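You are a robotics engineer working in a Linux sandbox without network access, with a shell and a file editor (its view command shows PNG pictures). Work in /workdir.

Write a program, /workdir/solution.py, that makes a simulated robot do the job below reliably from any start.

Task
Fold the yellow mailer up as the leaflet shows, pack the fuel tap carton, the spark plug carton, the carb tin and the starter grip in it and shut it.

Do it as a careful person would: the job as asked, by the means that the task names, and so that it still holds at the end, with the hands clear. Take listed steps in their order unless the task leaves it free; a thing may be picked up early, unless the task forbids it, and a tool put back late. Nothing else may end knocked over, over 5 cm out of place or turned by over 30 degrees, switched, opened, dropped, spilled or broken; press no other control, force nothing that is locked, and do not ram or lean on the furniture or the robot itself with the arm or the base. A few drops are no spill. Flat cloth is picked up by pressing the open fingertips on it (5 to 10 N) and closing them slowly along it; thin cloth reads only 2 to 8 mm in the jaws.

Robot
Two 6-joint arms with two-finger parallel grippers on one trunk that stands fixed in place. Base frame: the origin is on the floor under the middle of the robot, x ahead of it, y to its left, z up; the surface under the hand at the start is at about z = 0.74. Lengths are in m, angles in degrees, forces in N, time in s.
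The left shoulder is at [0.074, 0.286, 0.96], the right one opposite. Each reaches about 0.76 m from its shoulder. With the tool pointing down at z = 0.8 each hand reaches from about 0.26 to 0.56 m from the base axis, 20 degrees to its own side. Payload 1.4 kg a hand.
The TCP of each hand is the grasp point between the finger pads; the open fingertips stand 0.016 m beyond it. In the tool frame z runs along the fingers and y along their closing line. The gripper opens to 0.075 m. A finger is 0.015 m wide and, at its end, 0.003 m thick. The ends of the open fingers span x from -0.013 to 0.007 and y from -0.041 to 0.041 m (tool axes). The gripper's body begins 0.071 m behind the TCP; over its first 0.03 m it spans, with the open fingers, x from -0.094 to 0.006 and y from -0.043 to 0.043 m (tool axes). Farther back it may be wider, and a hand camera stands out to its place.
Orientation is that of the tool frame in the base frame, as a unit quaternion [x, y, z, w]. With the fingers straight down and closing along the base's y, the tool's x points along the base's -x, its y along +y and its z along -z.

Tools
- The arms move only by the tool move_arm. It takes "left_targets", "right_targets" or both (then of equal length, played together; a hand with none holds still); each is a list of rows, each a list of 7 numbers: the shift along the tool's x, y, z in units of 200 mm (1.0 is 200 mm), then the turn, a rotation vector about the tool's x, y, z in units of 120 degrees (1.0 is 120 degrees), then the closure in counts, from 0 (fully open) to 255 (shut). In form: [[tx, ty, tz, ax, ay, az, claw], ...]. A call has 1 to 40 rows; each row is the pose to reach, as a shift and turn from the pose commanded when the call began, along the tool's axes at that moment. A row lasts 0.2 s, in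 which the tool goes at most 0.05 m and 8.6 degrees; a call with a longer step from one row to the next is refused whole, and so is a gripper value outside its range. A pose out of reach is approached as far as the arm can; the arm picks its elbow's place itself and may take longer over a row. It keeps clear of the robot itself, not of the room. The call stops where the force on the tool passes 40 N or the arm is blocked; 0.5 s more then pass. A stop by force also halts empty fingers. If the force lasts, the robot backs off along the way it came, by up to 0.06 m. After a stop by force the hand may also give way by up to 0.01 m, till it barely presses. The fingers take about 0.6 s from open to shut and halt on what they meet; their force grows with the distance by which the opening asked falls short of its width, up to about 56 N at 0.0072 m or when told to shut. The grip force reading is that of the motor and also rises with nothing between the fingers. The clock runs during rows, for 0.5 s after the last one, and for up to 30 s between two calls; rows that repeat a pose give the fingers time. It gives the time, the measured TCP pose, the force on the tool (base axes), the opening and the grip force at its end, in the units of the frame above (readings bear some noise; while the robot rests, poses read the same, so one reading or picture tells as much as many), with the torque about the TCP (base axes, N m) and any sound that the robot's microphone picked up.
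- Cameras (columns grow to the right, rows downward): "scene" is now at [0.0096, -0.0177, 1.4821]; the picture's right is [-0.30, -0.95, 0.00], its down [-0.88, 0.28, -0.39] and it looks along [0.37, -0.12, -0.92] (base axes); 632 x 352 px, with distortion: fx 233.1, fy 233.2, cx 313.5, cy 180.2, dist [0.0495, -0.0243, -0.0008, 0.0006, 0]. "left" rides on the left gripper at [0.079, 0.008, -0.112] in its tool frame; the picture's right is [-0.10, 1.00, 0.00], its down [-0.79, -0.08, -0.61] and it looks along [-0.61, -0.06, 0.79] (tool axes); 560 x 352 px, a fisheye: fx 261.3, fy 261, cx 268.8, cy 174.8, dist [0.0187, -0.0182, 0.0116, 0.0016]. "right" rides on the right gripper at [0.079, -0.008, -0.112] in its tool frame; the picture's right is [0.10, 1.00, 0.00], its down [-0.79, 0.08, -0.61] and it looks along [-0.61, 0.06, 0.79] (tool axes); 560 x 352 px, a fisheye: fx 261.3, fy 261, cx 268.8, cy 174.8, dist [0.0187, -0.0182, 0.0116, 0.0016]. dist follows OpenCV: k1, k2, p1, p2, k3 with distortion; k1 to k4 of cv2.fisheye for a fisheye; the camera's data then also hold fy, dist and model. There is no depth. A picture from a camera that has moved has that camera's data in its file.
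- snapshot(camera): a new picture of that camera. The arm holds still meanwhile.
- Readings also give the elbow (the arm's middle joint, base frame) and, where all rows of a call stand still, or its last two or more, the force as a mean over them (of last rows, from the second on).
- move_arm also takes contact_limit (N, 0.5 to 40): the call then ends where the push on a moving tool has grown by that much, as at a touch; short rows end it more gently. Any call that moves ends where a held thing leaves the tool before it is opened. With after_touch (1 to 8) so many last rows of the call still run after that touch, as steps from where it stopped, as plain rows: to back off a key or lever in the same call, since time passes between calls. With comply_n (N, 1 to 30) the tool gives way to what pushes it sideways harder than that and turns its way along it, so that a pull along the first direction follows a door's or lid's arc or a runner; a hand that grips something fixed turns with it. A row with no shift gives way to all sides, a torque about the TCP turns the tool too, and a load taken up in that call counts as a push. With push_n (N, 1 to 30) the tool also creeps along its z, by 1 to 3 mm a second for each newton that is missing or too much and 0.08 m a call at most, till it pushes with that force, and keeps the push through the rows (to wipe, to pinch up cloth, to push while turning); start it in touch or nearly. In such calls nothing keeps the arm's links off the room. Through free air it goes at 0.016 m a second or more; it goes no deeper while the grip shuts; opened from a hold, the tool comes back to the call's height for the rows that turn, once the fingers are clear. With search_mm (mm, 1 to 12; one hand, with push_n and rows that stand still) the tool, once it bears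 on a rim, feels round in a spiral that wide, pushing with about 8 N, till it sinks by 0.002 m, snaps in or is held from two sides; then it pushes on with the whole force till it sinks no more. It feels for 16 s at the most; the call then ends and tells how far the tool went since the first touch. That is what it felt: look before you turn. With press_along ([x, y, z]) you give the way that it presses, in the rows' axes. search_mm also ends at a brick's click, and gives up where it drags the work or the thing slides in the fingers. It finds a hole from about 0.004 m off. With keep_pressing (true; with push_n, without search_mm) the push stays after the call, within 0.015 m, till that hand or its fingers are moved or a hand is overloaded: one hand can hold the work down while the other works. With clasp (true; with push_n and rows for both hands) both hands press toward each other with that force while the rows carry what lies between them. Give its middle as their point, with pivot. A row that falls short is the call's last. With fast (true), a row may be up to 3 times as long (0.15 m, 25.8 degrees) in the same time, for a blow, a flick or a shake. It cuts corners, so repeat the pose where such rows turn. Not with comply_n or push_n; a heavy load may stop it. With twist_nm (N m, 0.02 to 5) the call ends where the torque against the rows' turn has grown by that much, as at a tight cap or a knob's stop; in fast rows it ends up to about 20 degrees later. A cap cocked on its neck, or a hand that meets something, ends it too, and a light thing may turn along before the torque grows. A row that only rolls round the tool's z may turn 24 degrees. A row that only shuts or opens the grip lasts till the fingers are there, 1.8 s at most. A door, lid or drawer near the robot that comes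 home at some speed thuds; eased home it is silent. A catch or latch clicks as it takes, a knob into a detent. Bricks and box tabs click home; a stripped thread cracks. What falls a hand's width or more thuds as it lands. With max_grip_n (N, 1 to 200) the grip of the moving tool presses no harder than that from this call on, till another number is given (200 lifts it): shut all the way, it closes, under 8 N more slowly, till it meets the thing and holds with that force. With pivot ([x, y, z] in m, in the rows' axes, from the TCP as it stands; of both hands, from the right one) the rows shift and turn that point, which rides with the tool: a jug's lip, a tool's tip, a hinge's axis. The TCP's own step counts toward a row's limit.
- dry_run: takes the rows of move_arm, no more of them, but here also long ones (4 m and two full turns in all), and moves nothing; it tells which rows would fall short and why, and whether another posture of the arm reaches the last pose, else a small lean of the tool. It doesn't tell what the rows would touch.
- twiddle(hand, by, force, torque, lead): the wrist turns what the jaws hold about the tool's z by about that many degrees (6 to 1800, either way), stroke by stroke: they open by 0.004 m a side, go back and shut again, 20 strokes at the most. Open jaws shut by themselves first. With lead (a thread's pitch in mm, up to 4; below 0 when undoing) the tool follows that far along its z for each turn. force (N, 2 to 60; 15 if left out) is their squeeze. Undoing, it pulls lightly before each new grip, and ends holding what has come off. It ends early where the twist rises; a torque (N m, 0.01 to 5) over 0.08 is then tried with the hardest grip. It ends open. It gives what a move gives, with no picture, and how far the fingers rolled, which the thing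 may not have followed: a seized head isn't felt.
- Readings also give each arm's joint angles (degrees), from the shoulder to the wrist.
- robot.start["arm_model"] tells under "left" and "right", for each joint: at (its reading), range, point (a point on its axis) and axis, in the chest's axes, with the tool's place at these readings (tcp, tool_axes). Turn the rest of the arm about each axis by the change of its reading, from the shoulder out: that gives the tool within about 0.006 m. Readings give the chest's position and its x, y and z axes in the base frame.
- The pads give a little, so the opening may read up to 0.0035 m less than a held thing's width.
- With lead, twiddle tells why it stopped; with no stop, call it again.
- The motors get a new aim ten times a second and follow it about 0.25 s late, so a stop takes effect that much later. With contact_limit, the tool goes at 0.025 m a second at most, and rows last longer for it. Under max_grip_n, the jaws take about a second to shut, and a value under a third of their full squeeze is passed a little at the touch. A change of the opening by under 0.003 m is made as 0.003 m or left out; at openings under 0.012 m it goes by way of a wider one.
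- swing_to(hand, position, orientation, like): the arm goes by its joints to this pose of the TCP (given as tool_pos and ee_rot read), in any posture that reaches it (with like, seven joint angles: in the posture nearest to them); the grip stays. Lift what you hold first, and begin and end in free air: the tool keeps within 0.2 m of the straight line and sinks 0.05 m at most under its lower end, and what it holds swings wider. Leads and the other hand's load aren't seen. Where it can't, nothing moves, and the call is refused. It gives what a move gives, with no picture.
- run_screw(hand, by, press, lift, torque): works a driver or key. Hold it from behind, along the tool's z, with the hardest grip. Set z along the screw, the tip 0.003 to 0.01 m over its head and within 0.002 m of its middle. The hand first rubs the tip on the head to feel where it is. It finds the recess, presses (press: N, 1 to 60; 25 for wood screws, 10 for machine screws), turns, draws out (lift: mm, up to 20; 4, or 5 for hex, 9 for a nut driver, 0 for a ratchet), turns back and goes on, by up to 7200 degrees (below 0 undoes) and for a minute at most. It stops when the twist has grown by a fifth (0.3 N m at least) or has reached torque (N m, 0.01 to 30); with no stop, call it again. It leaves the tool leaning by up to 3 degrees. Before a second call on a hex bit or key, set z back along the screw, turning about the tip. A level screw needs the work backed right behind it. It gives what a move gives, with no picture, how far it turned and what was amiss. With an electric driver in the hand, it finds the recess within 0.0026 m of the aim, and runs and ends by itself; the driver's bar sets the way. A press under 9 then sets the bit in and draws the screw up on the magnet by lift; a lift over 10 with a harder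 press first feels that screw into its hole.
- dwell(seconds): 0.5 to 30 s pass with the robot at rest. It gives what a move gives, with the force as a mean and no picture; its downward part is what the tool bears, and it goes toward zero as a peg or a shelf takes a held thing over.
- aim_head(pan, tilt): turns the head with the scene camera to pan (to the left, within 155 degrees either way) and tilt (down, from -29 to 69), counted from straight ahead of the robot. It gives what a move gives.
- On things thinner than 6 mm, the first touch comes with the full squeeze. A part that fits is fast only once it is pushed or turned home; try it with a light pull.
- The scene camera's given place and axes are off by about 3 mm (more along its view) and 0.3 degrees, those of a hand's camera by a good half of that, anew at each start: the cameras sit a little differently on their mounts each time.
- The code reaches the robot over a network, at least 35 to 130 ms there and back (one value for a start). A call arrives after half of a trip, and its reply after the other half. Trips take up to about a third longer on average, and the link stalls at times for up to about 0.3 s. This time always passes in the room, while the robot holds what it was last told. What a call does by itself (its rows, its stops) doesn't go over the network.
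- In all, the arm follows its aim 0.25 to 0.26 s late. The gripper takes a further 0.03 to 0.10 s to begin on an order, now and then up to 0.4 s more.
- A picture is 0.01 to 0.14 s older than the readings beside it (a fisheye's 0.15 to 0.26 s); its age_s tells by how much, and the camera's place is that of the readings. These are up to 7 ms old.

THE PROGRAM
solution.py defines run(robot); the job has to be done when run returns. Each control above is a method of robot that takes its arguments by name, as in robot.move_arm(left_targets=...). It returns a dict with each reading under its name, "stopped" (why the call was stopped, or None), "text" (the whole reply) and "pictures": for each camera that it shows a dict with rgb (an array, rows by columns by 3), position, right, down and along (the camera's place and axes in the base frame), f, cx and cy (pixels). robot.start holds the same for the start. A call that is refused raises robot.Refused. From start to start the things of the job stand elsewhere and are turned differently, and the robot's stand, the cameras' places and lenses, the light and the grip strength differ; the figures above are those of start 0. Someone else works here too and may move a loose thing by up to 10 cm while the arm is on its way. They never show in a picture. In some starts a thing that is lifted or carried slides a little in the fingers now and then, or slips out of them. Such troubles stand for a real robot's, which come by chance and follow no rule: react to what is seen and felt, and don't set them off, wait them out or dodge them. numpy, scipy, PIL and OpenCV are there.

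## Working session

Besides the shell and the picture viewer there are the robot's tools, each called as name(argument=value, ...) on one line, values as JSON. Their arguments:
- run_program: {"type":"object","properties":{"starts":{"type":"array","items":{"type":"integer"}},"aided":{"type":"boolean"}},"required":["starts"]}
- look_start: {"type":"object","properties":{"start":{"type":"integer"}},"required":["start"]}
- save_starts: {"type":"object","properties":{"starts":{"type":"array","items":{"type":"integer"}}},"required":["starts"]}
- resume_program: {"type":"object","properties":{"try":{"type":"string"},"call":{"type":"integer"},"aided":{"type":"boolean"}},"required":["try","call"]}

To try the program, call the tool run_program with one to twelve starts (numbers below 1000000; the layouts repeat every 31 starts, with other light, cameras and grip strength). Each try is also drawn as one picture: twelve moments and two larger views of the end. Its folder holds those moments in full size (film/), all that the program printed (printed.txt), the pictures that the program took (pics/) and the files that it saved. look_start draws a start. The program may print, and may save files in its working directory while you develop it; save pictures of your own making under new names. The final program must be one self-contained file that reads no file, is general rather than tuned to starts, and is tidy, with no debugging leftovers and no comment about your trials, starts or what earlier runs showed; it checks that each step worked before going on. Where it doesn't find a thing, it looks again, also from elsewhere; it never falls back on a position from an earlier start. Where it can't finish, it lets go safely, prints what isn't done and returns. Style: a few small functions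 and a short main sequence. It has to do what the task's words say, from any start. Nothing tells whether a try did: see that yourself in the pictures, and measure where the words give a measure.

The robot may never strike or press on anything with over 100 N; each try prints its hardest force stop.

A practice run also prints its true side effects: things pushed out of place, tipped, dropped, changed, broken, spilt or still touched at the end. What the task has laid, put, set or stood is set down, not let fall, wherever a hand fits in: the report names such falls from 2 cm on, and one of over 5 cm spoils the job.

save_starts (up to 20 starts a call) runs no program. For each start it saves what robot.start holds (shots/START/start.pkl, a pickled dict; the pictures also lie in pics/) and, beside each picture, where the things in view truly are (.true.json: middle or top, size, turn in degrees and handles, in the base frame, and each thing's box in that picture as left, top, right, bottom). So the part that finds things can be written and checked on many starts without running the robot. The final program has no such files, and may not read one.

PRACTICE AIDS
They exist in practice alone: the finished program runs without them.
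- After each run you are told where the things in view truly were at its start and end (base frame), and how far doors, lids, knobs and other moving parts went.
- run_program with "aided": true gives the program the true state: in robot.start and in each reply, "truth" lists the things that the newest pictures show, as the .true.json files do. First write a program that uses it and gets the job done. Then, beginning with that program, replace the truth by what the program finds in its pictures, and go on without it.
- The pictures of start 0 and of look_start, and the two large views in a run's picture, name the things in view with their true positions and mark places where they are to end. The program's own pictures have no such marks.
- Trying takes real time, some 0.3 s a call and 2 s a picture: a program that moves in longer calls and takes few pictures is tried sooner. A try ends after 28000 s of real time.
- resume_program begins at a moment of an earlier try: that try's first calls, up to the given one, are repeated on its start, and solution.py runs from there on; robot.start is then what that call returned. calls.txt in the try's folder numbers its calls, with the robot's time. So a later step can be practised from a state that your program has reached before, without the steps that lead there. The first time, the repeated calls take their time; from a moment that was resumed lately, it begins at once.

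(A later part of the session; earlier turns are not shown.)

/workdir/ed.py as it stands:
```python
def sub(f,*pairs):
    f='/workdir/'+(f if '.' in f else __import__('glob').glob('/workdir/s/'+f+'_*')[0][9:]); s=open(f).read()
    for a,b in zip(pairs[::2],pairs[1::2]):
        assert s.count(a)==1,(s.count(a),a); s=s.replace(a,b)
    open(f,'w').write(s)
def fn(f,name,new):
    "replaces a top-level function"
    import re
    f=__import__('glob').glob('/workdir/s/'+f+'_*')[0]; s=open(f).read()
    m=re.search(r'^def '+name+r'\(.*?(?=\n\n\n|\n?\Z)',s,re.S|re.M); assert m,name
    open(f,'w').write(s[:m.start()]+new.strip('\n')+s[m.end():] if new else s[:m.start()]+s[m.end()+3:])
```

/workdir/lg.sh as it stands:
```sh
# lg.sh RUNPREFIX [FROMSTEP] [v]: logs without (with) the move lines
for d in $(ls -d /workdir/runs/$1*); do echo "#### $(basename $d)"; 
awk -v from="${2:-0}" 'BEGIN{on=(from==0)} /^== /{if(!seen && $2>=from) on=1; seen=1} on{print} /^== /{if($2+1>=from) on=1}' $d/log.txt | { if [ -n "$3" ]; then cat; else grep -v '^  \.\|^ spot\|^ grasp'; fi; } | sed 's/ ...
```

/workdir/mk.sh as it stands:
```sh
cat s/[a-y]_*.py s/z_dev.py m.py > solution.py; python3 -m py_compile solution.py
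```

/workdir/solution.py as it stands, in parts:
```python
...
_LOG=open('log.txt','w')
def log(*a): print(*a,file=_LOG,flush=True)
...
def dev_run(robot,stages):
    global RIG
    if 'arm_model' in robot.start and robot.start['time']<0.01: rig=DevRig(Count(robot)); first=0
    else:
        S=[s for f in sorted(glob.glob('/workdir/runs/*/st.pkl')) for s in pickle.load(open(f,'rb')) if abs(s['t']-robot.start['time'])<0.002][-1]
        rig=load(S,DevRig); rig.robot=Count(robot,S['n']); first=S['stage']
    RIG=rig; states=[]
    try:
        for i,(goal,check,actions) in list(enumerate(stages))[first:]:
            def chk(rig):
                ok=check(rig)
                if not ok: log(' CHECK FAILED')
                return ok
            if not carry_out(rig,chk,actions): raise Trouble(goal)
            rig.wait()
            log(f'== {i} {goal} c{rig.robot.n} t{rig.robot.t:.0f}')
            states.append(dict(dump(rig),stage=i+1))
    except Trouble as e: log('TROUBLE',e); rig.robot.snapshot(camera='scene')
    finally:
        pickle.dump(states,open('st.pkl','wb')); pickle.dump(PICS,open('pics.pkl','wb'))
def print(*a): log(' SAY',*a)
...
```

run_program(starts=[20,1,17,0,15], aided=true)

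```text
start 20: the program crashed; ended at 43 s after 54 calls; force stops 0; side effects: none; picture: runs/064_start20/film.png
truly, at the start (base frame, m): yellow mailer middle [0.411, -0.061, 0.741], turned -89.0 degrees; fuel tap carton middle [0.423, -0.414, 0.751], turned -45.0 degrees; yellow mailer inside top [0.415, -0.061, 0.743], turned -89.0 degrees; spark plug carton middle [0.306, 0.289, 0.751], turned 96.0 degrees; carb tin middle [0.548, -0.286, 0.749], turned -132.0 degrees; starter grip middle [0.581, 0.199, 0.749], turned 118.0 degrees; yellow mailer left front ear middle [0.312, 0.072, 0.741], turned to -0.0 degrees (shut 90.0, open 0.0); yellow mailer front wall middle [0.313, -0.063, 0.741], turned to 0.0 degrees (shut 90.0, open 0.0); yellow mailer left outer wall middle [0.409, 0.079, 0.741], turned to 0.0 degrees (shut 90.0, open 0.0); yellow mailer left wall top middle [0.408, 0.114, 0.741], turned to 0.0 degrees (shut 90.0, open 0.0); yellow mailer left inner wall middle [0.408, 0.148, 0.741], turned to 0.0 degrees (shut 90.0, open 0.0); yellow mailer right front ear middle [0.316, -0.198, 0.741], turned to -0.0 degrees (shut 90.0, open 0.0); yellow mailer right outer wall middle [0.413, -0.201, 0.741], turned to 0.0 degrees (shut 90.0, open 0.0); yellow mailer right wall top middle [0.414, -0.236, 0.741], turned to 0.0 degrees (shut 90.0, open 0.0); yellow mailer left back ear middle [0.506, 0.075, 0.741], turned to 0.0 degrees (shut 90.0, open 0.0); yellow mailer right inner wall middle [0.414, -0.27, 0.741], turned to 0.0 degrees (shut 90.0, open 0.0)
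truly, at the end (base frame, m): yellow mailer middle [0.411, -0.061, 0.741], turned -89.0 degrees; fuel tap carton middle [0.423, -0.414, 0.751], turned -45.0 degrees; yellow mailer inside top [0.415, -0.061, 0.743], turned -89.0 degrees; spark plug carton middle [0.306, 0.289, 0.751], turned 96.0 degrees; carb tin middle [0.548, -0.286, 0.749], turned -132.0 degrees; starter grip middle [0.581, 0.199, 0.749], turned 118.0 degrees; yellow mailer right front ear middle [0.316, -0.198, 0.741], turned to -0.0 degrees (shut 90.0, open 0.0); yellow mailer left inner wall middle [0.408, 0.148, 0.741], turned to 0.0 degrees (shut 90.0, open 0.0); yellow mailer left wall top middle [0.408, 0.114, 0.741], turned to 0.0 degrees (shut 90.0, open 0.0); yellow mailer left front ear middle [0.312, 0.072, 0.741], turned to -0.0 degrees (shut 90.0, open 0.0); yellow mailer right outer wall middle [0.413, -0.201, 0.741], turned to 0.0 degrees (shut 90.0, open 0.0); yellow mailer front wall middle [0.313, -0.063, 0.741], turned to 0.0 degrees (shut 90.0, open 0.0); yellow mailer left outer wall middle [0.409, 0.079, 0.741], turned to 0.0 degrees (shut 90.0, open 0.0); yellow mailer right wall top middle [0.414, -0.236, 0.741], turned to 0.0 degrees (shut 90.0, open 0.0); yellow mailer right inner wall middle [0.414, -0.27, 0.741], turned to 0.0 degrees (shut 90.0, open 0.0); yellow mailer right back ear middle [0.51, -0.194, 0.741], turned to 0.0 degrees (shut 90.0, open 0.0)
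truly, parts that move: yellow mailer left front ear turns from 90 (shut) to 0 (open) degrees: -0 at the start, -0 to -0 on the way, -0 at the end; yellow mailer front wall turns from 90 (shut) to 0 (open) degrees: 0 at the start, 0 to 0 on the way, 0 at the end; yellow mailer left outer wall turns from 90 (shut) to 0 (open) degrees: 0 at the start, 0 to 0 on the way, 0 at the end; yellow mailer left wall top turns from 90 (shut) to 0 (open) degrees: 0 at the start, 0 to 0 on the way, 0 at the end; yellow mailer left inner wall turns from 90 (shut) to 0 (open) degrees: 0 at the start, 0 to 0 on the way, 0 at the end; yellow mailer right front ear turns from 90 (shut) to 0 (open) degrees: -0 at the start, -0 to -0 on the way, -0 at the end; yellow mailer right outer wall turns from 90 (shut) to 0 (open) degrees: 0 at the start, 0 to 0 on the way, 0 at the end; yellow mailer right wall top turns from 90 (shut) to 0 (open) degrees: 0 at the start, 0 to 0 on the way, 0 at the end
Traceback (most recent call last):
  File "solution.py", line 1580, in run
    def run(robot): dev_run(robot,STEPS)
                    ~~~~~~~^^^^^^^^^^^^^
  File "solution.py", line 1569, in dev_run
    if not carry_out(rig,chk,actions): raise Trouble(goal)
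           ~~~~~~~~~^^^^^^^^^^^^^^^^^
  File "solution.py", line 1458, in carry_out
    action(rig, *arguments)
    ~~~~~~^^^^^^^^^^^^^^^^^
  File "solution.py", line 1578, in survey2
    def survey2(rig): _survey(rig); rig.report(); log('edge',round(rig.edge),'work',I(place_of(work_place(rig))))
                      ~~~~~~~^^^^^
  File "solution.py", line 855, in survey
    fit, rig.places[item] = spot(item, [view for each in views for view in each.values()], GRID)
                            ~~~~^^^^^^^^^^^^^^^^^^^^^^^^^^^^^^^^^^^^^^^^^^^^^^^^^^^^^^^^^^^^^^^^
  File "solution.py", line 1542, in spot
    log(' spot',RIG.robot.n,item.name[:5],f'{f:.2f}','' if p is None else I(place_of(p)),o); return f,p
    ~~~^^^^^^^^^^^^^^^^^^^^^^^^^^^^^^^^^^^^^^^^^^^^^^^^^^^^^^^^^^^^^^^^^^^^^^^^^^^^^^^^^^^^
  File "solution.py", line 1470, in log
    def log(*a): print(*a,file=_LOG,flush=True)
                 ~~~~~^^^^^^^^^^^^^^^^^^^^^^^^^
TypeError: print() got an unexpected keyword argument 'file'

start 1: the program crashed; ended at 44 s after 54 calls; force stops 0; side effects: none; picture: runs/064_start1/film.png
truly, at the start (base frame, m): yellow mailer middle [0.438, -0.121, 0.741], turned -61.0 degrees; fuel tap carton middle [0.428, -0.42, 0.751], turned 70.0 degrees; yellow mailer inside top [0.441, -0.119, 0.743], turned -61.0 degrees; spark plug carton middle [0.565, 0.249, 0.751], turned 67.0 degrees; carb tin middle [0.675, -0.349, 0.749], turned 90.0 degrees; starter grip middle [0.436, 0.194, 0.749], turned -48.0 degrees; yellow mailer left inner wall middle [0.338, 0.063, 0.741], turned to 0.0 degrees (shut 90.0, open 0.0); yellow mailer left wall top middle [0.354, 0.033, 0.741], turned to 0.0 degrees (shut 90.0, open 0.0); yellow mailer left front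 ear middle [0.288, -0.049, 0.741], turned to -0.0 degrees (shut 90.0, open 0.0); yellow mailer left outer wall middle [0.371, 0.002, 0.741], turned to 0.0 degrees (shut 90.0, open 0.0); yellow mailer front wall middle [0.352, -0.168, 0.741], turned to 0.0 degrees (shut 90.0, open 0.0); yellow mailer right front ear middle [0.417, -0.286, 0.741], turned to -0.0 degrees (shut 90.0, open 0.0); yellow mailer left back ear middle [0.458, 0.044, 0.741], turned to 0.0 degrees (shut 90.0, open 0.0); yellow mailer right outer wall middle [0.505, -0.244, 0.741], turned to 0.0 degrees (shut 90.0, open 0.0); yellow mailer right wall top middle [0.521, -0.275, 0.741], turned to 0.0 degrees (shut 90.0, open 0.0); yellow mailer right inner wall middle [0.538, -0.305, 0.741], turned to 0.0 degrees (shut 90.0, open 0.0)
truly, at the end (base frame, m): yellow mailer middle [0.438, -0.121, 0.741], turned -61.0 degrees; fuel tap carton middle [0.428, -0.42, 0.751], turned 70.0 degrees; yellow mailer inside top [0.441, -0.119, 0.743], turned -61.0 degrees; spark plug carton middle [0.565, 0.249, 0.751], turned 67.0 degrees; carb tin middle [0.675, -0.349, 0.749], turned 90.0 degrees; starter grip middle [0.436, 0.194, 0.749], turned -48.0 degrees; yellow mailer front wall middle [0.352, -0.168, 0.741], turned to 0.0 degrees (shut 90.0, open 0.0); yellow mailer left inner wall middle [0.338, 0.063, 0.741], turned to 0.0 degrees (shut 90.0, open 0.0); yellow mailer left front ear middle [0.288, -0.049, 0.741], turned to -0.0 degrees (shut 90.0, open 0.0); yellow mailer left wall top middle [0.354, 0.033, 0.741], turned to 0.0 degrees (shut 90.0, open 0.0); yellow mailer right front ear middle [0.417, -0.286, 0.741], turned to -0.0 degrees (shut 90.0, open 0.0); yellow mailer left outer wall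 middle [0.371, 0.002, 0.741], turned to 0.0 degrees (shut 90.0, open 0.0); yellow mailer left back ear middle [0.458, 0.044, 0.741], turned to 0.0 degrees (shut 90.0, open 0.0); yellow mailer right outer wall middle [0.505, -0.244, 0.741], turned to 0.0 degrees (shut 90.0, open 0.0); yellow mailer back wall middle [0.524, -0.074, 0.741], turned to -0.0 degrees (shut 90.0, open 0.0); yellow mailer right wall top middle [0.521, -0.275, 0.741], turned to 0.0 degrees (shut 90.0, open 0.0)
truly, parts that move: yellow mailer left inner wall turns from 90 (shut) to 0 (open) degrees: 0 at the start, 0 to 0 on the way, 0 at the end; yellow mailer left wall top turns from 90 (shut) to 0 (open) degrees: 0 at the start, 0 to 0 on the way, 0 at the end; yellow mailer left front ear turns from 90 (shut) to 0 (open) degrees: -0 at the start, -0 to -0 on the way, -0 at the end; yellow mailer left outer wall turns from 90 (shut) to 0 (open) degrees: 0 at the start, 0 to 0 on the way, 0 at the end; yellow mailer front wall turns from 90 (shut) to 0 (open) degrees: 0 at the start, 0 to 0 on the way, 0 at the end; yellow mailer right front ear turns from 90 (shut) to 0 (open) degrees: -0 at the start, -0 to -0 on the way, -0 at the end; yellow mailer left back ear turns from 90 (shut) to 0 (open) degrees: 0 at the start, 0 to 0 on the way, 0 at the end; yellow mailer right outer wall turns from 90 (shut) to 0 (open) degrees: 0 at the start, 0 to 0 on the way, 0 at the end
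Traceback (most recent call last):
  File "solution.py", line 1580, in run
    def run(robot): dev_run(robot,STEPS)
                    ~~~~~~~^^^^^^^^^^^^^
  File "solution.py", line 1569, in dev_run
    if not carry_out(rig,chk,actions): raise Trouble(goal)
           ~~~~~~~~~^^^^^^^^^^^^^^^^^
  File "solution.py", line 1458, in carry_out
    action(rig, *arguments)
    ~~~~~~^^^^^^^^^^^^^^^^^
  File "solution.py", line 1578, in survey2
    def survey2(rig): _survey(rig); rig.report(); log('edge',round(rig.edge),'work',I(place_of(work_place(rig))))
                      ~~~~~~~^^^^^
  File "solution.py", line 855, in survey
    fit, rig.places[item] = spot(item, [view for each in views for view in each.values()], GRID)
                            ~~~~^^^^^^^^^^^^^^^^^^^^^^^^^^^^^^^^^^^^^^^^^^^^^^^^^^^^^^^^^^^^^^^^
  File "solution.py", line 1542, in spot
    log(' spot',RIG.robot.n,item.name[:5],f'{f:.2f}','' if p is None else I(place_of(p)),o); return f,p
    ~~~^^^^^^^^^^^^^^^^^^^^^^^^^^^^^^^^^^^^^^^^^^^^^^^^^^^^^^^^^^^^^^^^^^^^^^^^^^^^^^^^^^^^
  File "solution.py", line 1470, in log
    def log(*a): print(*a,file=_LOG,flush=True)
                 ~~~~~^^^^^^^^^^^^^^^^^^^^^^^^^
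TypeError: print() got an unexpected keyword argument 'file'

start 17: the program crashed; ended at 45 s after 54 calls; force stops 0; side effects: none; picture: runs/064_start17/film.png
truly, at the start (base frame, m): yellow mailer middle [0.398, -0.045, 0.741], turned -33.0 degrees; fuel tap carton middle [0.286, -0.479, 0.751], turned 13.0 degrees; yellow mailer inside top [0.4, -0.042, 0.743], turned -33.0 degrees; spark plug carton middle [0.24, 0.228, 0.751], turned -35.0 degrees; carb tin middle [0.336, -0.315, 0.749], turned 36.0 degrees; starter grip middle [0.243, 0.322, 0.749], turned 179.0 degrees; yellow mailer left back ear middle [0.337, 0.109, 0.741], turned to 0.0 degrees (shut 90.0, open 0.0); yellow mailer left outer wall middle [0.281, 0.031, 0.741], turned to 0.0 degrees (shut 90.0, open 0.0); yellow mailer left wall top middle [0.251, 0.05, 0.741], turned to 0.0 degrees (shut 90.0, open 0.0); yellow mailer left inner wall middle [0.222, 0.068, 0.741], turned to 0.0 degrees (shut 90.0, open 0.0); yellow mailer left lid wing middle [0.403, 0.185, 0.741], turned to 0.0 degrees (shut 90.0, open 0.0); yellow mailer back wall middle [0.452, 0.037, 0.741], turned to -0.0 degrees (shut 90.0, open 0.0); yellow mailer lid middle [0.504, 0.118, 0.741], turned to 0.0 degrees (shut 90.0, open 0.0); yellow mailer left front ear middle [0.233, -0.053, 0.741], turned to -0.0 degrees (shut 90.0, open 0.0); yellow mailer front wall middle [0.345, -0.127, 0.741], turned to 0.0 degrees (shut 90.0, open 0.0); yellow mailer tuck flap middle [0.554, 0.196, 0.741], turned to -0.0 degrees (shut 90.0, open 0.0)
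truly, at the end (base frame, m): yellow mailer middle [0.398, -0.045, 0.741], turned -33.0 degrees; fuel tap carton middle [0.286, -0.479, 0.751], turned 13.0 degrees; yellow mailer inside top [0.4, -0.042, 0.743], turned -33.0 degrees; spark plug carton middle [0.24, 0.228, 0.751], turned -35.0 degrees; carb tin middle [0.336, -0.315, 0.749], turned 36.0 degrees; starter grip middle [0.243, 0.322, 0.749], turned 179.0 degrees; yellow mailer front wall middle [0.345, -0.127, 0.741], turned to 0.0 degrees (shut 90.0, open 0.0); yellow mailer left back ear middle [0.337, 0.109, 0.741], turned to 0.0 degrees (shut 90.0, open 0.0); yellow mailer left lid wing middle [0.403, 0.185, 0.741], turned to 0.0 degrees (shut 90.0, open 0.0); yellow mailer right front ear middle [0.459, -0.2, 0.741], turned to -0.0 degrees (shut 90.0, open 0.0); yellow mailer left wall top middle [0.251, 0.05, 0.741], turned to 0.0 degrees (shut 90.0, open 0.0); yellow mailer left outer wall middle [0.281, 0.031, 0.741], turned to 0.0 degrees (shut 90.0, open 0.0); yellow mailer left inner wall middle [0.222, 0.068, 0.741], turned to 0.0 degrees (shut 90.0, open 0.0); yellow mailer left front ear middle [0.233, -0.053, 0.741], turned to -0.0 degrees (shut 90.0, open 0.0); yellow mailer back wall middle [0.452, 0.037, 0.741], turned to -0.0 degrees (shut 90.0, open 0.0); yellow mailer lid middle [0.504, 0.118, 0.741], turned to 0.0 degrees (shut 90.0, open 0.0)
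truly, parts that move: yellow mailer left back ear turns from 90 (shut) to 0 (open) degrees: 0 at the start, 0 to 0 on the way, 0 at the end; yellow mailer left outer wall turns from 90 (shut) to 0 (open) degrees: 0 at the start, 0 to 0 on the way, 0 at the end; yellow mailer left wall top turns from 90 (shut) to 0 (open) degrees: 0 at the start, 0 to 0 on the way, 0 at the end; yellow mailer left inner wall turns from 90 (shut) to 0 (open) degrees: 0 at the start, 0 to 0 on the way, 0 at the end; yellow mailer left lid wing turns from 90 (shut) to 0 (open) degrees: 0 at the start, 0 to 0 on the way, 0 at the end; yellow mailer back wall turns from 90 (shut) to 0 (open) degrees: -0 at the start, -0 to -0 on the way, -0 at the end; yellow mailer lid turns from 90 (shut) to 0 (open) degrees: 0 at the start, 0 to 0 on the way, 0 at the end; yellow mailer left front ear turns from 90 (shut) to 0 (open) degrees: -0 at the start, -0 to -0 on the way, -0 at the end
Traceback (most recent call last):
  File "solution.py", line 1580, in run
    def run(robot): dev_run(robot,STEPS)
                    ~~~~~~~^^^^^^^^^^^^^
  File "solution.py", line 1569, in dev_run
    if not carry_out(rig,chk,actions): raise Trouble(goal)
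           ~~~~~~~~~^^^^^^^^^^^^^^^^^
  File "solution.py", line 1458, in carry_out
    action(rig, *arguments)
    ~~~~~~^^^^^^^^^^^^^^^^^
  File "solution.py", line 1578, in survey2
    def survey2(rig): _survey(rig); rig.report(); log('edge',round(rig.edge),'work',I(place_of(work_place(rig))))
                      ~~~~~~~^^^^^
  File "solution.py", line 855, in survey
    fit, rig.places[item] = spot(item, [view for each in views for view in each.values()], GRID)
                            ~~~~^^^^^^^^^^^^^^^^^^^^^^^^^^^^^^^^^^^^^^^^^^^^^^^^^^^^^^^^^^^^^^^^
  File "solution.py", line 1542, in spot
    log(' spot',RIG.robot.n,item.name[:5],f'{f:.2f}','' if p is None else I(place_of(p)),o); return f,p
    ~~~^^^^^^^^^^^^^^^^^^^^^^^^^^^^^^^^^^^^^^^^^^^^^^^^^^^^^^^^^^^^^^^^^^^^^^^^^^^^^^^^^^^^
  File "solution.py", line 1470, in log
    def log(*a): print(*a,file=_LOG,flush=True)
                 ~~~~~^^^^^^^^^^^^^^^^^^^^^^^^^
TypeError: print() got an unexpected keyword argument 'file'

start 0: the program crashed; ended at 44 s after 54 calls; force stops 0; side effects: none; picture: runs/064_start0/film.png
truly, at the start (base frame, m): yellow mailer middle [0.275, -0.074, 0.741], turned -75.0 degrees; fuel tap carton middle [0.272, -0.419, 0.751], turned -132.0 degrees; yellow mailer inside top [0.279, -0.073, 0.743], turned -75.0 degrees; spark plug carton middle [0.213, 0.213, 0.751], turned -33.0 degrees; carb tin middle [0.365, -0.356, 0.749], turned -113.0 degrees; starter grip middle [0.441, 0.219, 0.749], turned 50.0 degrees; yellow mailer left outer wall middle [0.239, 0.062, 0.741], turned to 0.0 degrees (shut 90.0, open 0.0); yellow mailer right wall top middle [0.319, -0.243, 0.741], turned to 0.0 degrees (shut 90.0, open 0.0); yellow mailer right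 outer wall middle [0.31, -0.209, 0.741], turned to 0.0 degrees (shut 90.0, open 0.0); yellow mailer right inner wall middle [0.328, -0.276, 0.741], turned to 0.0 degrees (shut 90.0, open 0.0); yellow mailer left wall top middle [0.23, 0.095, 0.741], turned to 0.0 degrees (shut 90.0, open 0.0); yellow mailer left back ear middle [0.334, 0.081, 0.741], turned to 0.0 degrees (shut 90.0, open 0.0); yellow mailer left inner wall middle [0.222, 0.129, 0.741], turned to 0.0 degrees (shut 90.0, open 0.0); yellow mailer right front ear middle [0.215, -0.229, 0.741], turned to -0.0 degrees (shut 90.0, open 0.0); yellow mailer right back ear middle [0.403, -0.18, 0.741], turned to 0.0 degrees (shut 90.0, open 0.0); yellow mailer left front ear middle [0.147, 0.032, 0.741], turned to -0.0 degrees (shut 90.0, open 0.0)
truly, at the end (base frame, m): yellow mailer middle [0.275, -0.074, 0.741], turned -75.0 degrees; fuel tap carton middle [0.272, -0.419, 0.751], turned -132.0 degrees; yellow mailer inside top [0.279, -0.073, 0.743], turned -75.0 degrees; spark plug carton middle [0.213, 0.213, 0.751], turned -33.0 degrees; carb tin middle [0.365, -0.356, 0.749], turned -113.0 degrees; starter grip middle [0.441, 0.219, 0.749], turned 50.0 degrees; yellow mailer right outer wall middle [0.31, -0.209, 0.741], turned to 0.0 degrees (shut 90.0, open 0.0); yellow mailer left back ear middle [0.334, 0.081, 0.741], turned to 0.0 degrees (shut 90.0, open 0.0); yellow mailer right back ear middle [0.403, -0.18, 0.741], turned to 0.0 degrees (shut 90.0, open 0.0); yellow mailer right wall top middle [0.319, -0.243, 0.741], turned to 0.0 degrees (shut 90.0, open 0.0); yellow mailer back wall middle [0.37, -0.049, 0.741], turned to -0.0 degrees (shut 90.0, open 0.0); yellow mailer left inner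 wall middle [0.222, 0.129, 0.741], turned to 0.0 degrees (shut 90.0, open 0.0); yellow mailer left wall top middle [0.23, 0.095, 0.741], turned to 0.0 degrees (shut 90.0, open 0.0); yellow mailer left lid wing middle [0.434, 0.093, 0.741], turned to 0.0 degrees (shut 90.0, open 0.0); yellow mailer right inner wall middle [0.328, -0.276, 0.741], turned to 0.0 degrees (shut 90.0, open 0.0); yellow mailer left outer wall middle [0.239, 0.062, 0.741], turned to 0.0 degrees (shut 90.0, open 0.0)
truly, parts that move: yellow mailer left outer wall turns from 90 (shut) to 0 (open) degrees: 0 at the start, 0 to 0 on the way, 0 at the end; yellow mailer right wall top turns from 90 (shut) to 0 (open) degrees: 0 at the start, 0 to 0 on the way, 0 at the end; yellow mailer right outer wall turns from 90 (shut) to 0 (open) degrees: 0 at the start, 0 to 0 on the way, 0 at the end; yellow mailer right inner wall turns from 90 (shut) to 0 (open) degrees: 0 at the start, 0 to 0 on the way, 0 at the end; yellow mailer left wall top turns from 90 (shut) to 0 (open) degrees: 0 at the start, 0 to 0 on the way, 0 at the end; yellow mailer left back ear turns from 90 (shut) to 0 (open) degrees: 0 at the start, 0 to 0 on the way, 0 at the end; yellow mailer left inner wall turns from 90 (shut) to 0 (open) degrees: 0 at the start, 0 to 0 on the way, 0 at the end; yellow mailer right front ear turns from 90 (shut) to 0 (open) degrees: -0 at the start, -0 to -0 on the way, -0 at the end
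Traceback (most recent call last):
  File "solution.py", line 1580, in run
    def run(robot): dev_run(robot,STEPS)
                    ~~~~~~~^^^^^^^^^^^^^
  File "solution.py", line 1569, in dev_run
    if not carry_out(rig,chk,actions): raise Trouble(goal)
           ~~~~~~~~~^^^^^^^^^^^^^^^^^
  File "solution.py", line 1458, in carry_out
    action(rig, *arguments)
    ~~~~~~^^^^^^^^^^^^^^^^^
  File "solution.py", line 1578, in survey2
    def survey2(rig): _survey(rig); rig.report(); log('edge',round(rig.edge),'work',I(place_of(work_place(rig))))
                      ~~~~~~~^^^^^
  File "solution.py", line 855, in survey
    fit, rig.places[item] = spot(item, [view for each in views for view in each.values()], GRID)
                            ~~~~^^^^^^^^^^^^^^^^^^^^^^^^^^^^^^^^^^^^^^^^^^^^^^^^^^^^^^^^^^^^^^^^
  File "solution.py", line 1542, in spot
    log(' spot',RIG.robot.n,item.name[:5],f'{f:.2f}','' if p is None else I(place_of(p)),o); return f,p
    ~~~^^^^^^^^^^^^^^^^^^^^^^^^^^^^^^^^^^^^^^^^^^^^^^^^^^^^^^^^^^^^^^^^^^^^^^^^^^^^^^^^^^^^
  File "solution.py", line 1470, in log
    def log(*a): print(*a,file=_LOG,flush=True)
                 ~~~~~^^^^^^^^^^^^^^^^^^^^^^^^^
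TypeError: print() got an unexpected keyword argument 'file'

start 15: the program crashed; ended at 41 s after 54 calls; force stops 0; side effects: none; picture: runs/064_start15/film.png
truly, at the start (base frame, m): yellow mailer middle [0.39, -0.007, 0.741], turned -73.0 degrees; fuel tap carton middle [0.405, -0.303, 0.751], turned -86.0 degrees; yellow mailer inside top [0.393, -0.006, 0.743], turned -73.0 degrees; spark plug carton middle [0.525, 0.305, 0.751], turned -111.0 degrees; carb tin middle [0.601, -0.168, 0.749], turned 131.0 degrees; starter grip middle [0.295, 0.336, 0.749], turned 158.0 degrees; yellow mailer left inner wall middle [0.328, 0.193, 0.741], turned to 0.0 degrees (shut 90.0, open 0.0); yellow mailer left wall top middle [0.338, 0.16, 0.741], turned to 0.0 degrees (shut 90.0, open 0.0); yellow mailer left outer wall middle [0.348, 0.127, 0.741], turned to 0.0 degrees (shut 90.0, open 0.0); yellow mailer left back ear middle [0.442, 0.15, 0.741], turned to 0.0 degrees (shut 90.0, open 0.0); yellow mailer left front ear middle [0.257, 0.093, 0.741], turned to -0.0 degrees (shut 90.0, open 0.0); yellow mailer left lid wing middle [0.541, 0.166, 0.741], turned to 0.0 degrees (shut 90.0, open 0.0); yellow mailer back wall middle [0.483, 0.022, 0.741], turned to -0.0 degrees (shut 90.0, open 0.0); yellow mailer front wall middle [0.296, -0.036, 0.741], turned to 0.0 degrees (shut 90.0, open 0.0); yellow mailer lid middle [0.575, 0.05, 0.741], turned to -0.0 degrees (shut 90.0, open 0.0); yellow mailer right front ear middle [0.337, -0.164, 0.741], turned to -0.0 degrees (shut 90.0, open 0.0)
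truly, at the end (base frame, m): yellow mailer middle [0.39, -0.007, 0.741], turned -73.0 degrees; fuel tap carton middle [0.405, -0.303, 0.751], turned -86.0 degrees; yellow mailer inside top [0.393, -0.006, 0.743], turned -73.0 degrees; spark plug carton middle [0.525, 0.305, 0.751], turned -111.0 degrees; carb tin middle [0.601, -0.168, 0.749], turned 131.0 degrees; starter grip middle [0.295, 0.336, 0.749], turned 158.0 degrees; yellow mailer left wall top middle [0.338, 0.16, 0.741], turned to 0.0 degrees (shut 90.0, open 0.0); yellow mailer right front ear middle [0.337, -0.164, 0.741], turned to -0.0 degrees (shut 90.0, open 0.0); yellow mailer left outer wall middle [0.348, 0.127, 0.741], turned to 0.0 degrees (shut 90.0, open 0.0); yellow mailer left inner wall middle [0.328, 0.193, 0.741], turned to 0.0 degrees (shut 90.0, open 0.0); yellow mailer left front ear middle [0.257, 0.093, 0.741], turned to -0.0 degrees (shut 90.0, open 0.0); yellow mailer right outer wall middle [0.431, -0.141, 0.741], turned to 0.0 degrees (shut 90.0, open 0.0); yellow mailer left back ear middle [0.442, 0.15, 0.741], turned to 0.0 degrees (shut 90.0, open 0.0); yellow mailer right wall top middle [0.441, -0.174, 0.741], turned to 0.0 degrees (shut 90.0, open 0.0); yellow mailer front wall middle [0.296, -0.036, 0.741], turned to 0.0 degrees (shut 90.0, open 0.0); yellow mailer right inner wall middle [0.451, -0.207, 0.741], turned to 0.0 degrees (shut 90.0, open 0.0)
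truly, parts that move: yellow mailer left inner wall turns from 90 (shut) to 0 (open) degrees: 0 at the start, 0 to 0 on the way, 0 at the end; yellow mailer left wall top turns from 90 (shut) to 0 (open) degrees: 0 at the start, 0 to 0 on the way, 0 at the end; yellow mailer left outer wall turns from 90 (shut) to 0 (open) degrees: 0 at the start, 0 to 0 on the way, 0 at the end; yellow mailer left back ear turns from 90 (shut) to 0 (open) degrees: 0 at the start, 0 to 0 on the way, 0 at the end; yellow mailer left front ear turns from 90 (shut) to 0 (open) degrees: -0 at the start, -0 to -0 on the way, -0 at the end; yellow mailer left lid wing turns from 90 (shut) to 0 (open) degrees: 0 at the start, 0 to 0 on the way, 0 at the end; yellow mailer back wall turns from 90 (shut) to 0 (open) degrees: -0 at the start, -0 to -0 on the way, -0 at the end; yellow mailer front wall turns from 90 (shut) to 0 (open) degrees: 0 at the start, 0 to 0 on the way, 0 at the end
Traceback (most recent call last):
  File "solution.py", line 1580, in run
    def run(robot): dev_run(robot,STEPS)
                    ~~~~~~~^^^^^^^^^^^^^
  File "solution.py", line 1569, in dev_run
    if not carry_out(rig,chk,actions): raise Trouble(goal)
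           ~~~~~~~~~^^^^^^^^^^^^^^^^^
  File "solution.py", line 1458, in carry_out
    action(rig, *arguments)
    ~~~~~~^^^^^^^^^^^^^^^^^
  File "solution.py", line 1578, in survey2
    def survey2(rig): _survey(rig); rig.report(); log('edge',round(rig.edge),'work',I(place_of(work_place(rig))))
                      ~~~~~~~^^^^^
  File "solution.py", line 855, in survey
    fit, rig.places[item] = spot(item, [view for each in views for view in each.values()], GRID)
                            ~~~~^^^^^^^^^^^^^^^^^^^^^^^^^^^^^^^^^^^^^^^^^^^^^^^^^^^^^^^^^^^^^^^^
  File "solution.py", line 1542, in spot
    log(' spot',RIG.robot.n,item.name[:5],f'{f:.2f}','' if p is None else I(place_of(p)),o); return f,p
    ~~~^^^^^^^^^^^^^^^^^^^^^^^^^^^^^^^^^^^^^^^^^^^^^^^^^^^^^^^^^^^^^^^^^^^^^^^^^^^^^^^^^^^^
  File "solution.py", line 1470, in log
    def log(*a): print(*a,file=_LOG,flush=True)
                 ~~~~~^^^^^^^^^^^^^^^^^^^^^^^^^
TypeError: print() got an unexpected keyword argument 'file'
```

```bash
cd /workdir; sh lg.sh 064 2
```

```text
#### 064_start0
    ~~~^^^^^^^^^^^^^^^^^^^^^^^^^^^^^^^^^^^^^^^^^^^^^^^^^^^^^^^^^^^^^^^^^^^^^^^^^^^^^^^^^^^^
  File "solution.py", line 1470, in log
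    def log(*a): print(*a,file=_LOG,flush=True)
                 ~~~~~^^^^^^^^^^^^^^^^^^^^^^^^^
TypeError: print() got an unexpected keyword argument 'file'
#### 064_start1
    ~~~^^^^^^^^^^^^^^^^^^^^^^^^^^^^^^^^^^^^^^^^^^^^^^^^^^^^^^^^^^^^^^^^^^^^^^^^^^^^^^^^^^^^
  File "solution.py", line 1470, in log
    def log(*a): print(*a,file=_LOG,flush=True)
                 ~~~~~^^^^^^^^^^^^^^^^^^^^^^^^^
TypeError: print() got an unexpected keyword argument 'file'
#### 064_start15
    ~~~^^^^^^^^^^^^^^^^^^^^^^^^^^^^^^^^^^^^^^^^^^^^^^^^^^^^^^^^^^^^^^^^^^^^^^^^^^^^^^^^^^^^
  File "solution.py", line 1470, in log
    def log(*a): print(*a,file=_LOG,flush=True)
                 ~~~~~^^^^^^^^^^^^^^^^^^^^^^^^^
TypeError: print() got an unexpected keyword argument 'file'
#### 064_start17
    ~~~^^^^^^^^^^^^^^^^^^^^^^^^^^^^^^^^^^^^^^^^^^^^^^^^^^^^^^^^^^^^^^^^^^^^^^^^^^^^^^^^^^^^
  File "solution.py", line 1470, in log
    def log(*a): print(*a,file=_LOG,flush=True)
                 ~~~~~^^^^^^^^^^^^^^^^^^^^^^^^^
TypeError: print() got an unexpected keyword argument 'file'
#### 064_start20
    ~~~^^^^^^^^^^^^^^^^^^^^^^^^^^^^^^^^^^^^^^^^^^^^^^^^^^^^^^^^^^^^^^^^^^^^^^^^^^^^^^^^^^^^
  File "solution.py", line 1470, in log
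    def log(*a): print(*a,file=_LOG,flush=True)
                 ~~~~~^^^^^^^^^^^^^^^^^^^^^^^^^
TypeError: print() got an unexpected keyword argument 'file'
```

```bash
cd /workdir; cat > t.py <<'E'
from ed import *
sub('z',"def log(*a): print(*a,file=_LOG,flush=True)","def log(*a): _LOG.write(' '.join(map(str,a))+'\\n'); _LOG.flush()",
"    finally:\n","    except Exception:\n        import traceback; log('TROUBLE CRASH'); log(traceback.format_exc()[-700:])\n    finally:\n")
E
python3 t.py; sh mk.sh; rm -rf runs/064*; python3 -m pyflakes solution.py 2>/dev/null | head
```

```text
(no output)
```

run_program(starts=[20,1,17], aided=true)

```text
start 20: the program ran to its end; ended at 1328 s after 600 calls; force stops 0; side effects: none; picture: runs/065_start20/film.png
truly, at the start (base frame, m): yellow mailer middle [0.411, -0.061, 0.741], turned -89.0 degrees; fuel tap carton middle [0.423, -0.414, 0.751], turned -45.0 degrees; yellow mailer inside top [0.415, -0.061, 0.743], turned -89.0 degrees; spark plug carton middle [0.306, 0.289, 0.751], turned 96.0 degrees; carb tin middle [0.548, -0.286, 0.749], turned -132.0 degrees; starter grip middle [0.581, 0.199, 0.749], turned 118.0 degrees; yellow mailer left front ear middle [0.312, 0.072, 0.741], turned to -0.0 degrees (shut 90.0, open 0.0); yellow mailer front wall middle [0.313, -0.063, 0.741], turned to 0.0 degrees (shut 90.0, open 0.0); yellow mailer left outer wall middle [0.409, 0.079, 0.741], turned to 0.0 degrees (shut 90.0, open 0.0); yellow mailer left wall top middle [0.408, 0.114, 0.741], turned to 0.0 degrees (shut 90.0, open 0.0); yellow mailer left inner wall middle [0.408, 0.148, 0.741], turned to 0.0 degrees (shut 90.0, open 0.0); yellow mailer right front ear middle [0.316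, -0.198, 0.741], turned to -0.0 degrees (shut 90.0, open 0.0); yellow mailer right outer wall middle [0.413, -0.201, 0.741], turned to 0.0 degrees (shut 90.0, open 0.0); yellow mailer right wall top middle [0.414, -0.236, 0.741], turned to 0.0 degrees (shut 90.0, open 0.0); yellow mailer left back ear middle [0.506, 0.075, 0.741], turned to 0.0 degrees (shut 90.0, open 0.0); yellow mailer right inner wall middle [0.414, -0.27, 0.741], turned to 0.0 degrees (shut 90.0, open 0.0)
truly, at the end (base frame, m): yellow mailer middle [0.428, -0.04, 0.741], turned -80.0 degrees; yellow mailer inside top [0.432, -0.04, 0.743], turned -80.0 degrees; carb tin middle [0.399, -0.091, 0.752], turned -120.0 degrees; yellow mailer left wall top middle [0.409, 0.063, 0.805], turned to 83.0 degrees (shut 90.0, open 0.0); yellow mailer left outer wall middle [0.409, 0.066, 0.773], turned to 89.6 degrees (shut 90.0, open 0.0); yellow mailer left lid wing middle [0.408, 0.053, 0.794], turned to 94.5 degrees (shut 90.0, open 0.0); yellow mailer right wall top middle [0.447, -0.144, 0.805], turned to 82.9 degrees (shut 90.0, open 0.0); yellow mailer right lid wing middle [0.443, -0.137, 0.794], turned to 88.8 degrees (shut 90.0, open 0.0); yellow mailer right outer wall middle [0.448, -0.147, 0.773], turned to 89.6 degrees (shut 90.0, open 0.0); yellow mailer tuck flap middle [0.367, -0.052, 0.801], turned to 97.4 degrees (shut 90.0, open 0.0); yellow mailer front wall middle [0.363, -0.053, 0.773], turned to 89.3 degrees (shut 90.0, open 0.0); yellow mailer lid middle [0.431, -0.04, 0.817], turned to 79.5 degrees (shut 90.0, open 0.0); mailer leaflet middle [0.762, -0.47, 0.873], turned -88.0 degrees
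truly, parts that move: yellow mailer left front ear turns from 90 (shut) to 0 (open) degrees: -0 at the start, -0 to 172 on the way, 89.7 at the end; yellow mailer front wall turns from 90 (shut) to 0 (open) degrees: 0 at the start, 0 to 92.1 on the way, 89.3 at the end; yellow mailer left outer wall turns from 90 (shut) to 0 (open) degrees: 0 at the start, -6.7 to 90.4 on the way, 89.6 at the end; yellow mailer left wall top turns from 90 (shut) to 0 (open) degrees: 0 at the start, -0.1 to 95.3 on the way, 83 at the end; yellow mailer left inner wall turns from 90 (shut) to 0 (open) degrees: 0 at the start, 0 to 102.4 on the way, 96.3 at the end; yellow mailer right front ear turns from 90 (shut) to 0 (open) degrees: -0 at the start, -0 to 169.6 on the way, 89.8 at the end; yellow mailer right outer wall turns from 90 (shut) to 0 (open) degrees: 0 at the start, 0 to 90.7 on the way, 89.6 at the end; yellow mailer right wall top turns from 90 (shut) to 0 (open) degrees: 0 at the start, -0.7 to 92.3 on the way, 82.9 at the end

start 1: the program ran to its end; ended at 894 s after 393 calls; force stops 2, the hardest at 40 N; side effects: none; picture: runs/065_start1/film.png
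truly, at the start (base frame, m): yellow mailer middle [0.438, -0.121, 0.741], turned -61.0 degrees; fuel tap carton middle [0.428, -0.42, 0.751], turned 70.0 degrees; yellow mailer inside top [0.441, -0.119, 0.743], turned -61.0 degrees; spark plug carton middle [0.565, 0.249, 0.751], turned 67.0 degrees; carb tin middle [0.675, -0.349, 0.749], turned 90.0 degrees; starter grip middle [0.436, 0.194, 0.749], turned -48.0 degrees; yellow mailer left inner wall middle [0.338, 0.063, 0.741], turned to 0.0 degrees (shut 90.0, open 0.0); yellow mailer left wall top middle [0.354, 0.033, 0.741], turned to 0.0 degrees (shut 90.0, open 0.0); yellow mailer left front ear middle [0.288, -0.049, 0.741], turned to -0.0 degrees (shut 90.0, open 0.0); yellow mailer left outer wall middle [0.371, 0.002, 0.741], turned to 0.0 degrees (shut 90.0, open 0.0); yellow mailer front wall middle [0.352, -0.168, 0.741], turned to 0.0 degrees (shut 90.0, open 0.0); yellow mailer right front ear middle [0.417, -0.286, 0.741], turned to -0.0 degrees (shut 90.0, open 0.0); yellow mailer left back ear middle [0.458, 0.044, 0.741], turned to 0.0 degrees (shut 90.0, open 0.0); yellow mailer right outer wall middle [0.505, -0.244, 0.741], turned to 0.0 degrees (shut 90.0, open 0.0); yellow mailer right wall top middle [0.521, -0.275, 0.741], turned to 0.0 degrees (shut 90.0, open 0.0); yellow mailer right inner wall middle [0.538, -0.305, 0.741], turned to 0.0 degrees (shut 90.0, open 0.0)
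truly, at the end (base frame, m): yellow mailer middle [0.436, -0.015, 0.741], turned -94.0 degrees; fuel tap carton middle [0.428, -0.42, 0.751], turned 70.0 degrees; yellow mailer inside top [0.44, -0.016, 0.743], turned -94.0 degrees; spark plug carton middle [0.332, 0.45, 0.751], turned 0.0 degrees; carb tin middle [0.33, -0.455, 0.749], turned 90.0 degrees; starter grip middle [0.45, 0.454, 0.749], turned 0.0 degrees; yellow mailer left inner wall middle [0.448, 0.133, 0.818], turned to 23.0 degrees (shut 90.0, open 0.0); yellow mailer left wall top middle [0.448, 0.141, 0.785], turned to 43.7 degrees (shut 90.0, open 0.0); yellow mailer left outer wall middle [0.447, 0.117, 0.762], turned to 39.7 degrees (shut 90.0, open 0.0); yellow mailer left front ear middle [0.407, 0.087, 0.772], turned to 100.1 degrees (shut 90.0, open 0.0); yellow mailer right wall top middle [0.428, -0.12, 0.805], turned to 76.9 degrees (shut 90.0, open 0.0); yellow mailer right lid wing middle [0.503, -0.141, 0.87], turned to 1.3 degrees (shut 90.0, open 0.0); yellow mailer left lid wing middle [0.521, 0.099, 0.871], turned to 4.0 degrees (shut 90.0, open 0.0); yellow mailer right outer wall middle [0.428, -0.123, 0.773], turned to 89.7 degrees (shut 90.0, open 0.0); yellow mailer right inner wall middle [0.429, -0.116, 0.775], turned to 102.3 degrees (shut 90.0, open 0.0); yellow mailer left back ear middle [0.481, 0.088, 0.772], turned to 87.2 degrees (shut 90.0, open 0.0)
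truly, parts that move: yellow mailer left inner wall turns from 90 (shut) to 0 (open) degrees: 0 at the start, -0.2 to 58.1 on the way, 23 at the end; yellow mailer left wall top turns from 90 (shut) to 0 (open) degrees: 0 at the start, -0.2 to 99.1 on the way, 43.7 at the end; yellow mailer left front ear turns from 90 (shut) to 0 (open) degrees: -0 at the start, -0 to 172 on the way, 100.1 at the end; yellow mailer left outer wall turns from 90 (shut) to 0 (open) degrees: 0 at the start, -5.5 to 90.5 on the way, 39.7 at the end; yellow mailer front wall turns from 90 (shut) to 0 (open) degrees: 0 at the start, 0 to 92 on the way, 89.5 at the end; yellow mailer right front ear turns from 90 (shut) to 0 (open) degrees: -0 at the start, -0 to 169 on the way, 89.7 at the end; yellow mailer left back ear turns from 90 (shut) to 0 (open) degrees: 0 at the start, -27.9 to 158 on the way, 87.2 at the end; yellow mailer right outer wall turns from 90 (shut) to 0 (open) degrees: 0 at the start, 0 to 90.7 on the way, 89.7 at the end

start 17: the program ran to its end; ended at 130 s after 105 calls; force stops 0; side effects: none; picture: runs/065_start17/film.png
truly, at the start (base frame, m): yellow mailer middle [0.398, -0.045, 0.741], turned -33.0 degrees; fuel tap carton middle [0.286, -0.479, 0.751], turned 13.0 degrees; yellow mailer inside top [0.4, -0.042, 0.743], turned -33.0 degrees; spark plug carton middle [0.24, 0.228, 0.751], turned -35.0 degrees; carb tin middle [0.336, -0.315, 0.749], turned 36.0 degrees; starter grip middle [0.243, 0.322, 0.749], turned 179.0 degrees; yellow mailer left back ear middle [0.337, 0.109, 0.741], turned to 0.0 degrees (shut 90.0, open 0.0); yellow mailer left outer wall middle [0.281, 0.031, 0.741], turned to 0.0 degrees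 (shut 90.0, open 0.0); yellow mailer left wall top middle [0.251, 0.05, 0.741], turned to 0.0 degrees (shut 90.0, open 0.0); yellow mailer left inner wall middle [0.222, 0.068, 0.741], turned to 0.0 degrees (shut 90.0, open 0.0); yellow mailer left lid wing middle [0.403, 0.185, 0.741], turned to 0.0 degrees (shut 90.0, open 0.0); yellow mailer back wall middle [0.452, 0.037, 0.741], turned to -0.0 degrees (shut 90.0, open 0.0); yellow mailer lid middle [0.504, 0.118, 0.741], turned to 0.0 degrees (shut 90.0, open 0.0); yellow mailer left front ear middle [0.233, -0.053, 0.741], turned to -0.0 degrees (shut 90.0, open 0.0); yellow mailer front wall middle [0.345, -0.127, 0.741], turned to 0.0 degrees (shut 90.0, open 0.0); yellow mailer tuck flap middle [0.554, 0.196, 0.741], turned to -0.0 degrees (shut 90.0, open 0.0)
truly, at the end (base frame, m): yellow mailer middle [0.398, -0.045, 0.741], turned -33.0 degrees; fuel tap carton middle [0.286, -0.479, 0.751], turned 13.0 degrees; yellow mailer inside top [0.4, -0.042, 0.743], turned -33.0 degrees; spark plug carton middle [0.24, 0.228, 0.751], turned -35.0 degrees; carb tin middle [0.336, -0.315, 0.749], turned 36.0 degrees; starter grip middle [0.226, 0.362, 0.749], turned -110.0 degrees; yellow mailer left lid wing middle [0.403, 0.185, 0.741], turned to 0.0 degrees (shut 90.0, open 0.0); yellow mailer left back ear middle [0.337, 0.109, 0.741], turned to 0.0 degrees (shut 90.0, open 0.0); yellow mailer right front ear middle [0.459, -0.2, 0.741], turned to -0.0 degrees (shut 90.0, open 0.0); yellow mailer lid middle [0.504, 0.118, 0.741], turned to 0.0 degrees (shut 90.0, open 0.0); yellow mailer front wall middle [0.345, -0.127, 0.741], turned to 0.0 degrees (shut 90.0, open 0.0); yellow mailer tuck flap middle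 [0.554, 0.196, 0.741], turned to -0.0 degrees (shut 90.0, open 0.0); yellow mailer left inner wall middle [0.222, 0.068, 0.741], turned to 0.0 degrees (shut 90.0, open 0.0); yellow mailer left wall top middle [0.251, 0.05, 0.741], turned to 0.0 degrees (shut 90.0, open 0.0); yellow mailer left outer wall middle [0.281, 0.031, 0.741], turned to 0.0 degrees (shut 90.0, open 0.0); yellow mailer back wall middle [0.452, 0.037, 0.741], turned to -0.0 degrees (shut 90.0, open 0.0)
truly, parts that move: yellow mailer left back ear turns from 90 (shut) to 0 (open) degrees: 0 at the start, 0 to 0 on the way, 0 at the end; yellow mailer left outer wall turns from 90 (shut) to 0 (open) degrees: 0 at the start, 0 to 0 on the way, 0 at the end; yellow mailer left wall top turns from 90 (shut) to 0 (open) degrees: 0 at the start, 0 to 0 on the way, 0 at the end; yellow mailer left inner wall turns from 90 (shut) to 0 (open) degrees: 0 at the start, 0 to 0 on the way, 0 at the end; yellow mailer left lid wing turns from 90 (shut) to 0 (open) degrees: 0 at the start, 0 to 0 on the way, 0 at the end; yellow mailer back wall turns from 90 (shut) to 0 (open) degrees: -0 at the start, -0 to -0 on the way, -0 at the end; yellow mailer lid turns from 90 (shut) to 0 (open) degrees: 0 at the start, 0 to 0 on the way, 0 at the end; yellow mailer left front ear turns from 90 (shut) to 0 (open) degrees: -0 at the start, -0 to -0 on the way, -0 at the end
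```

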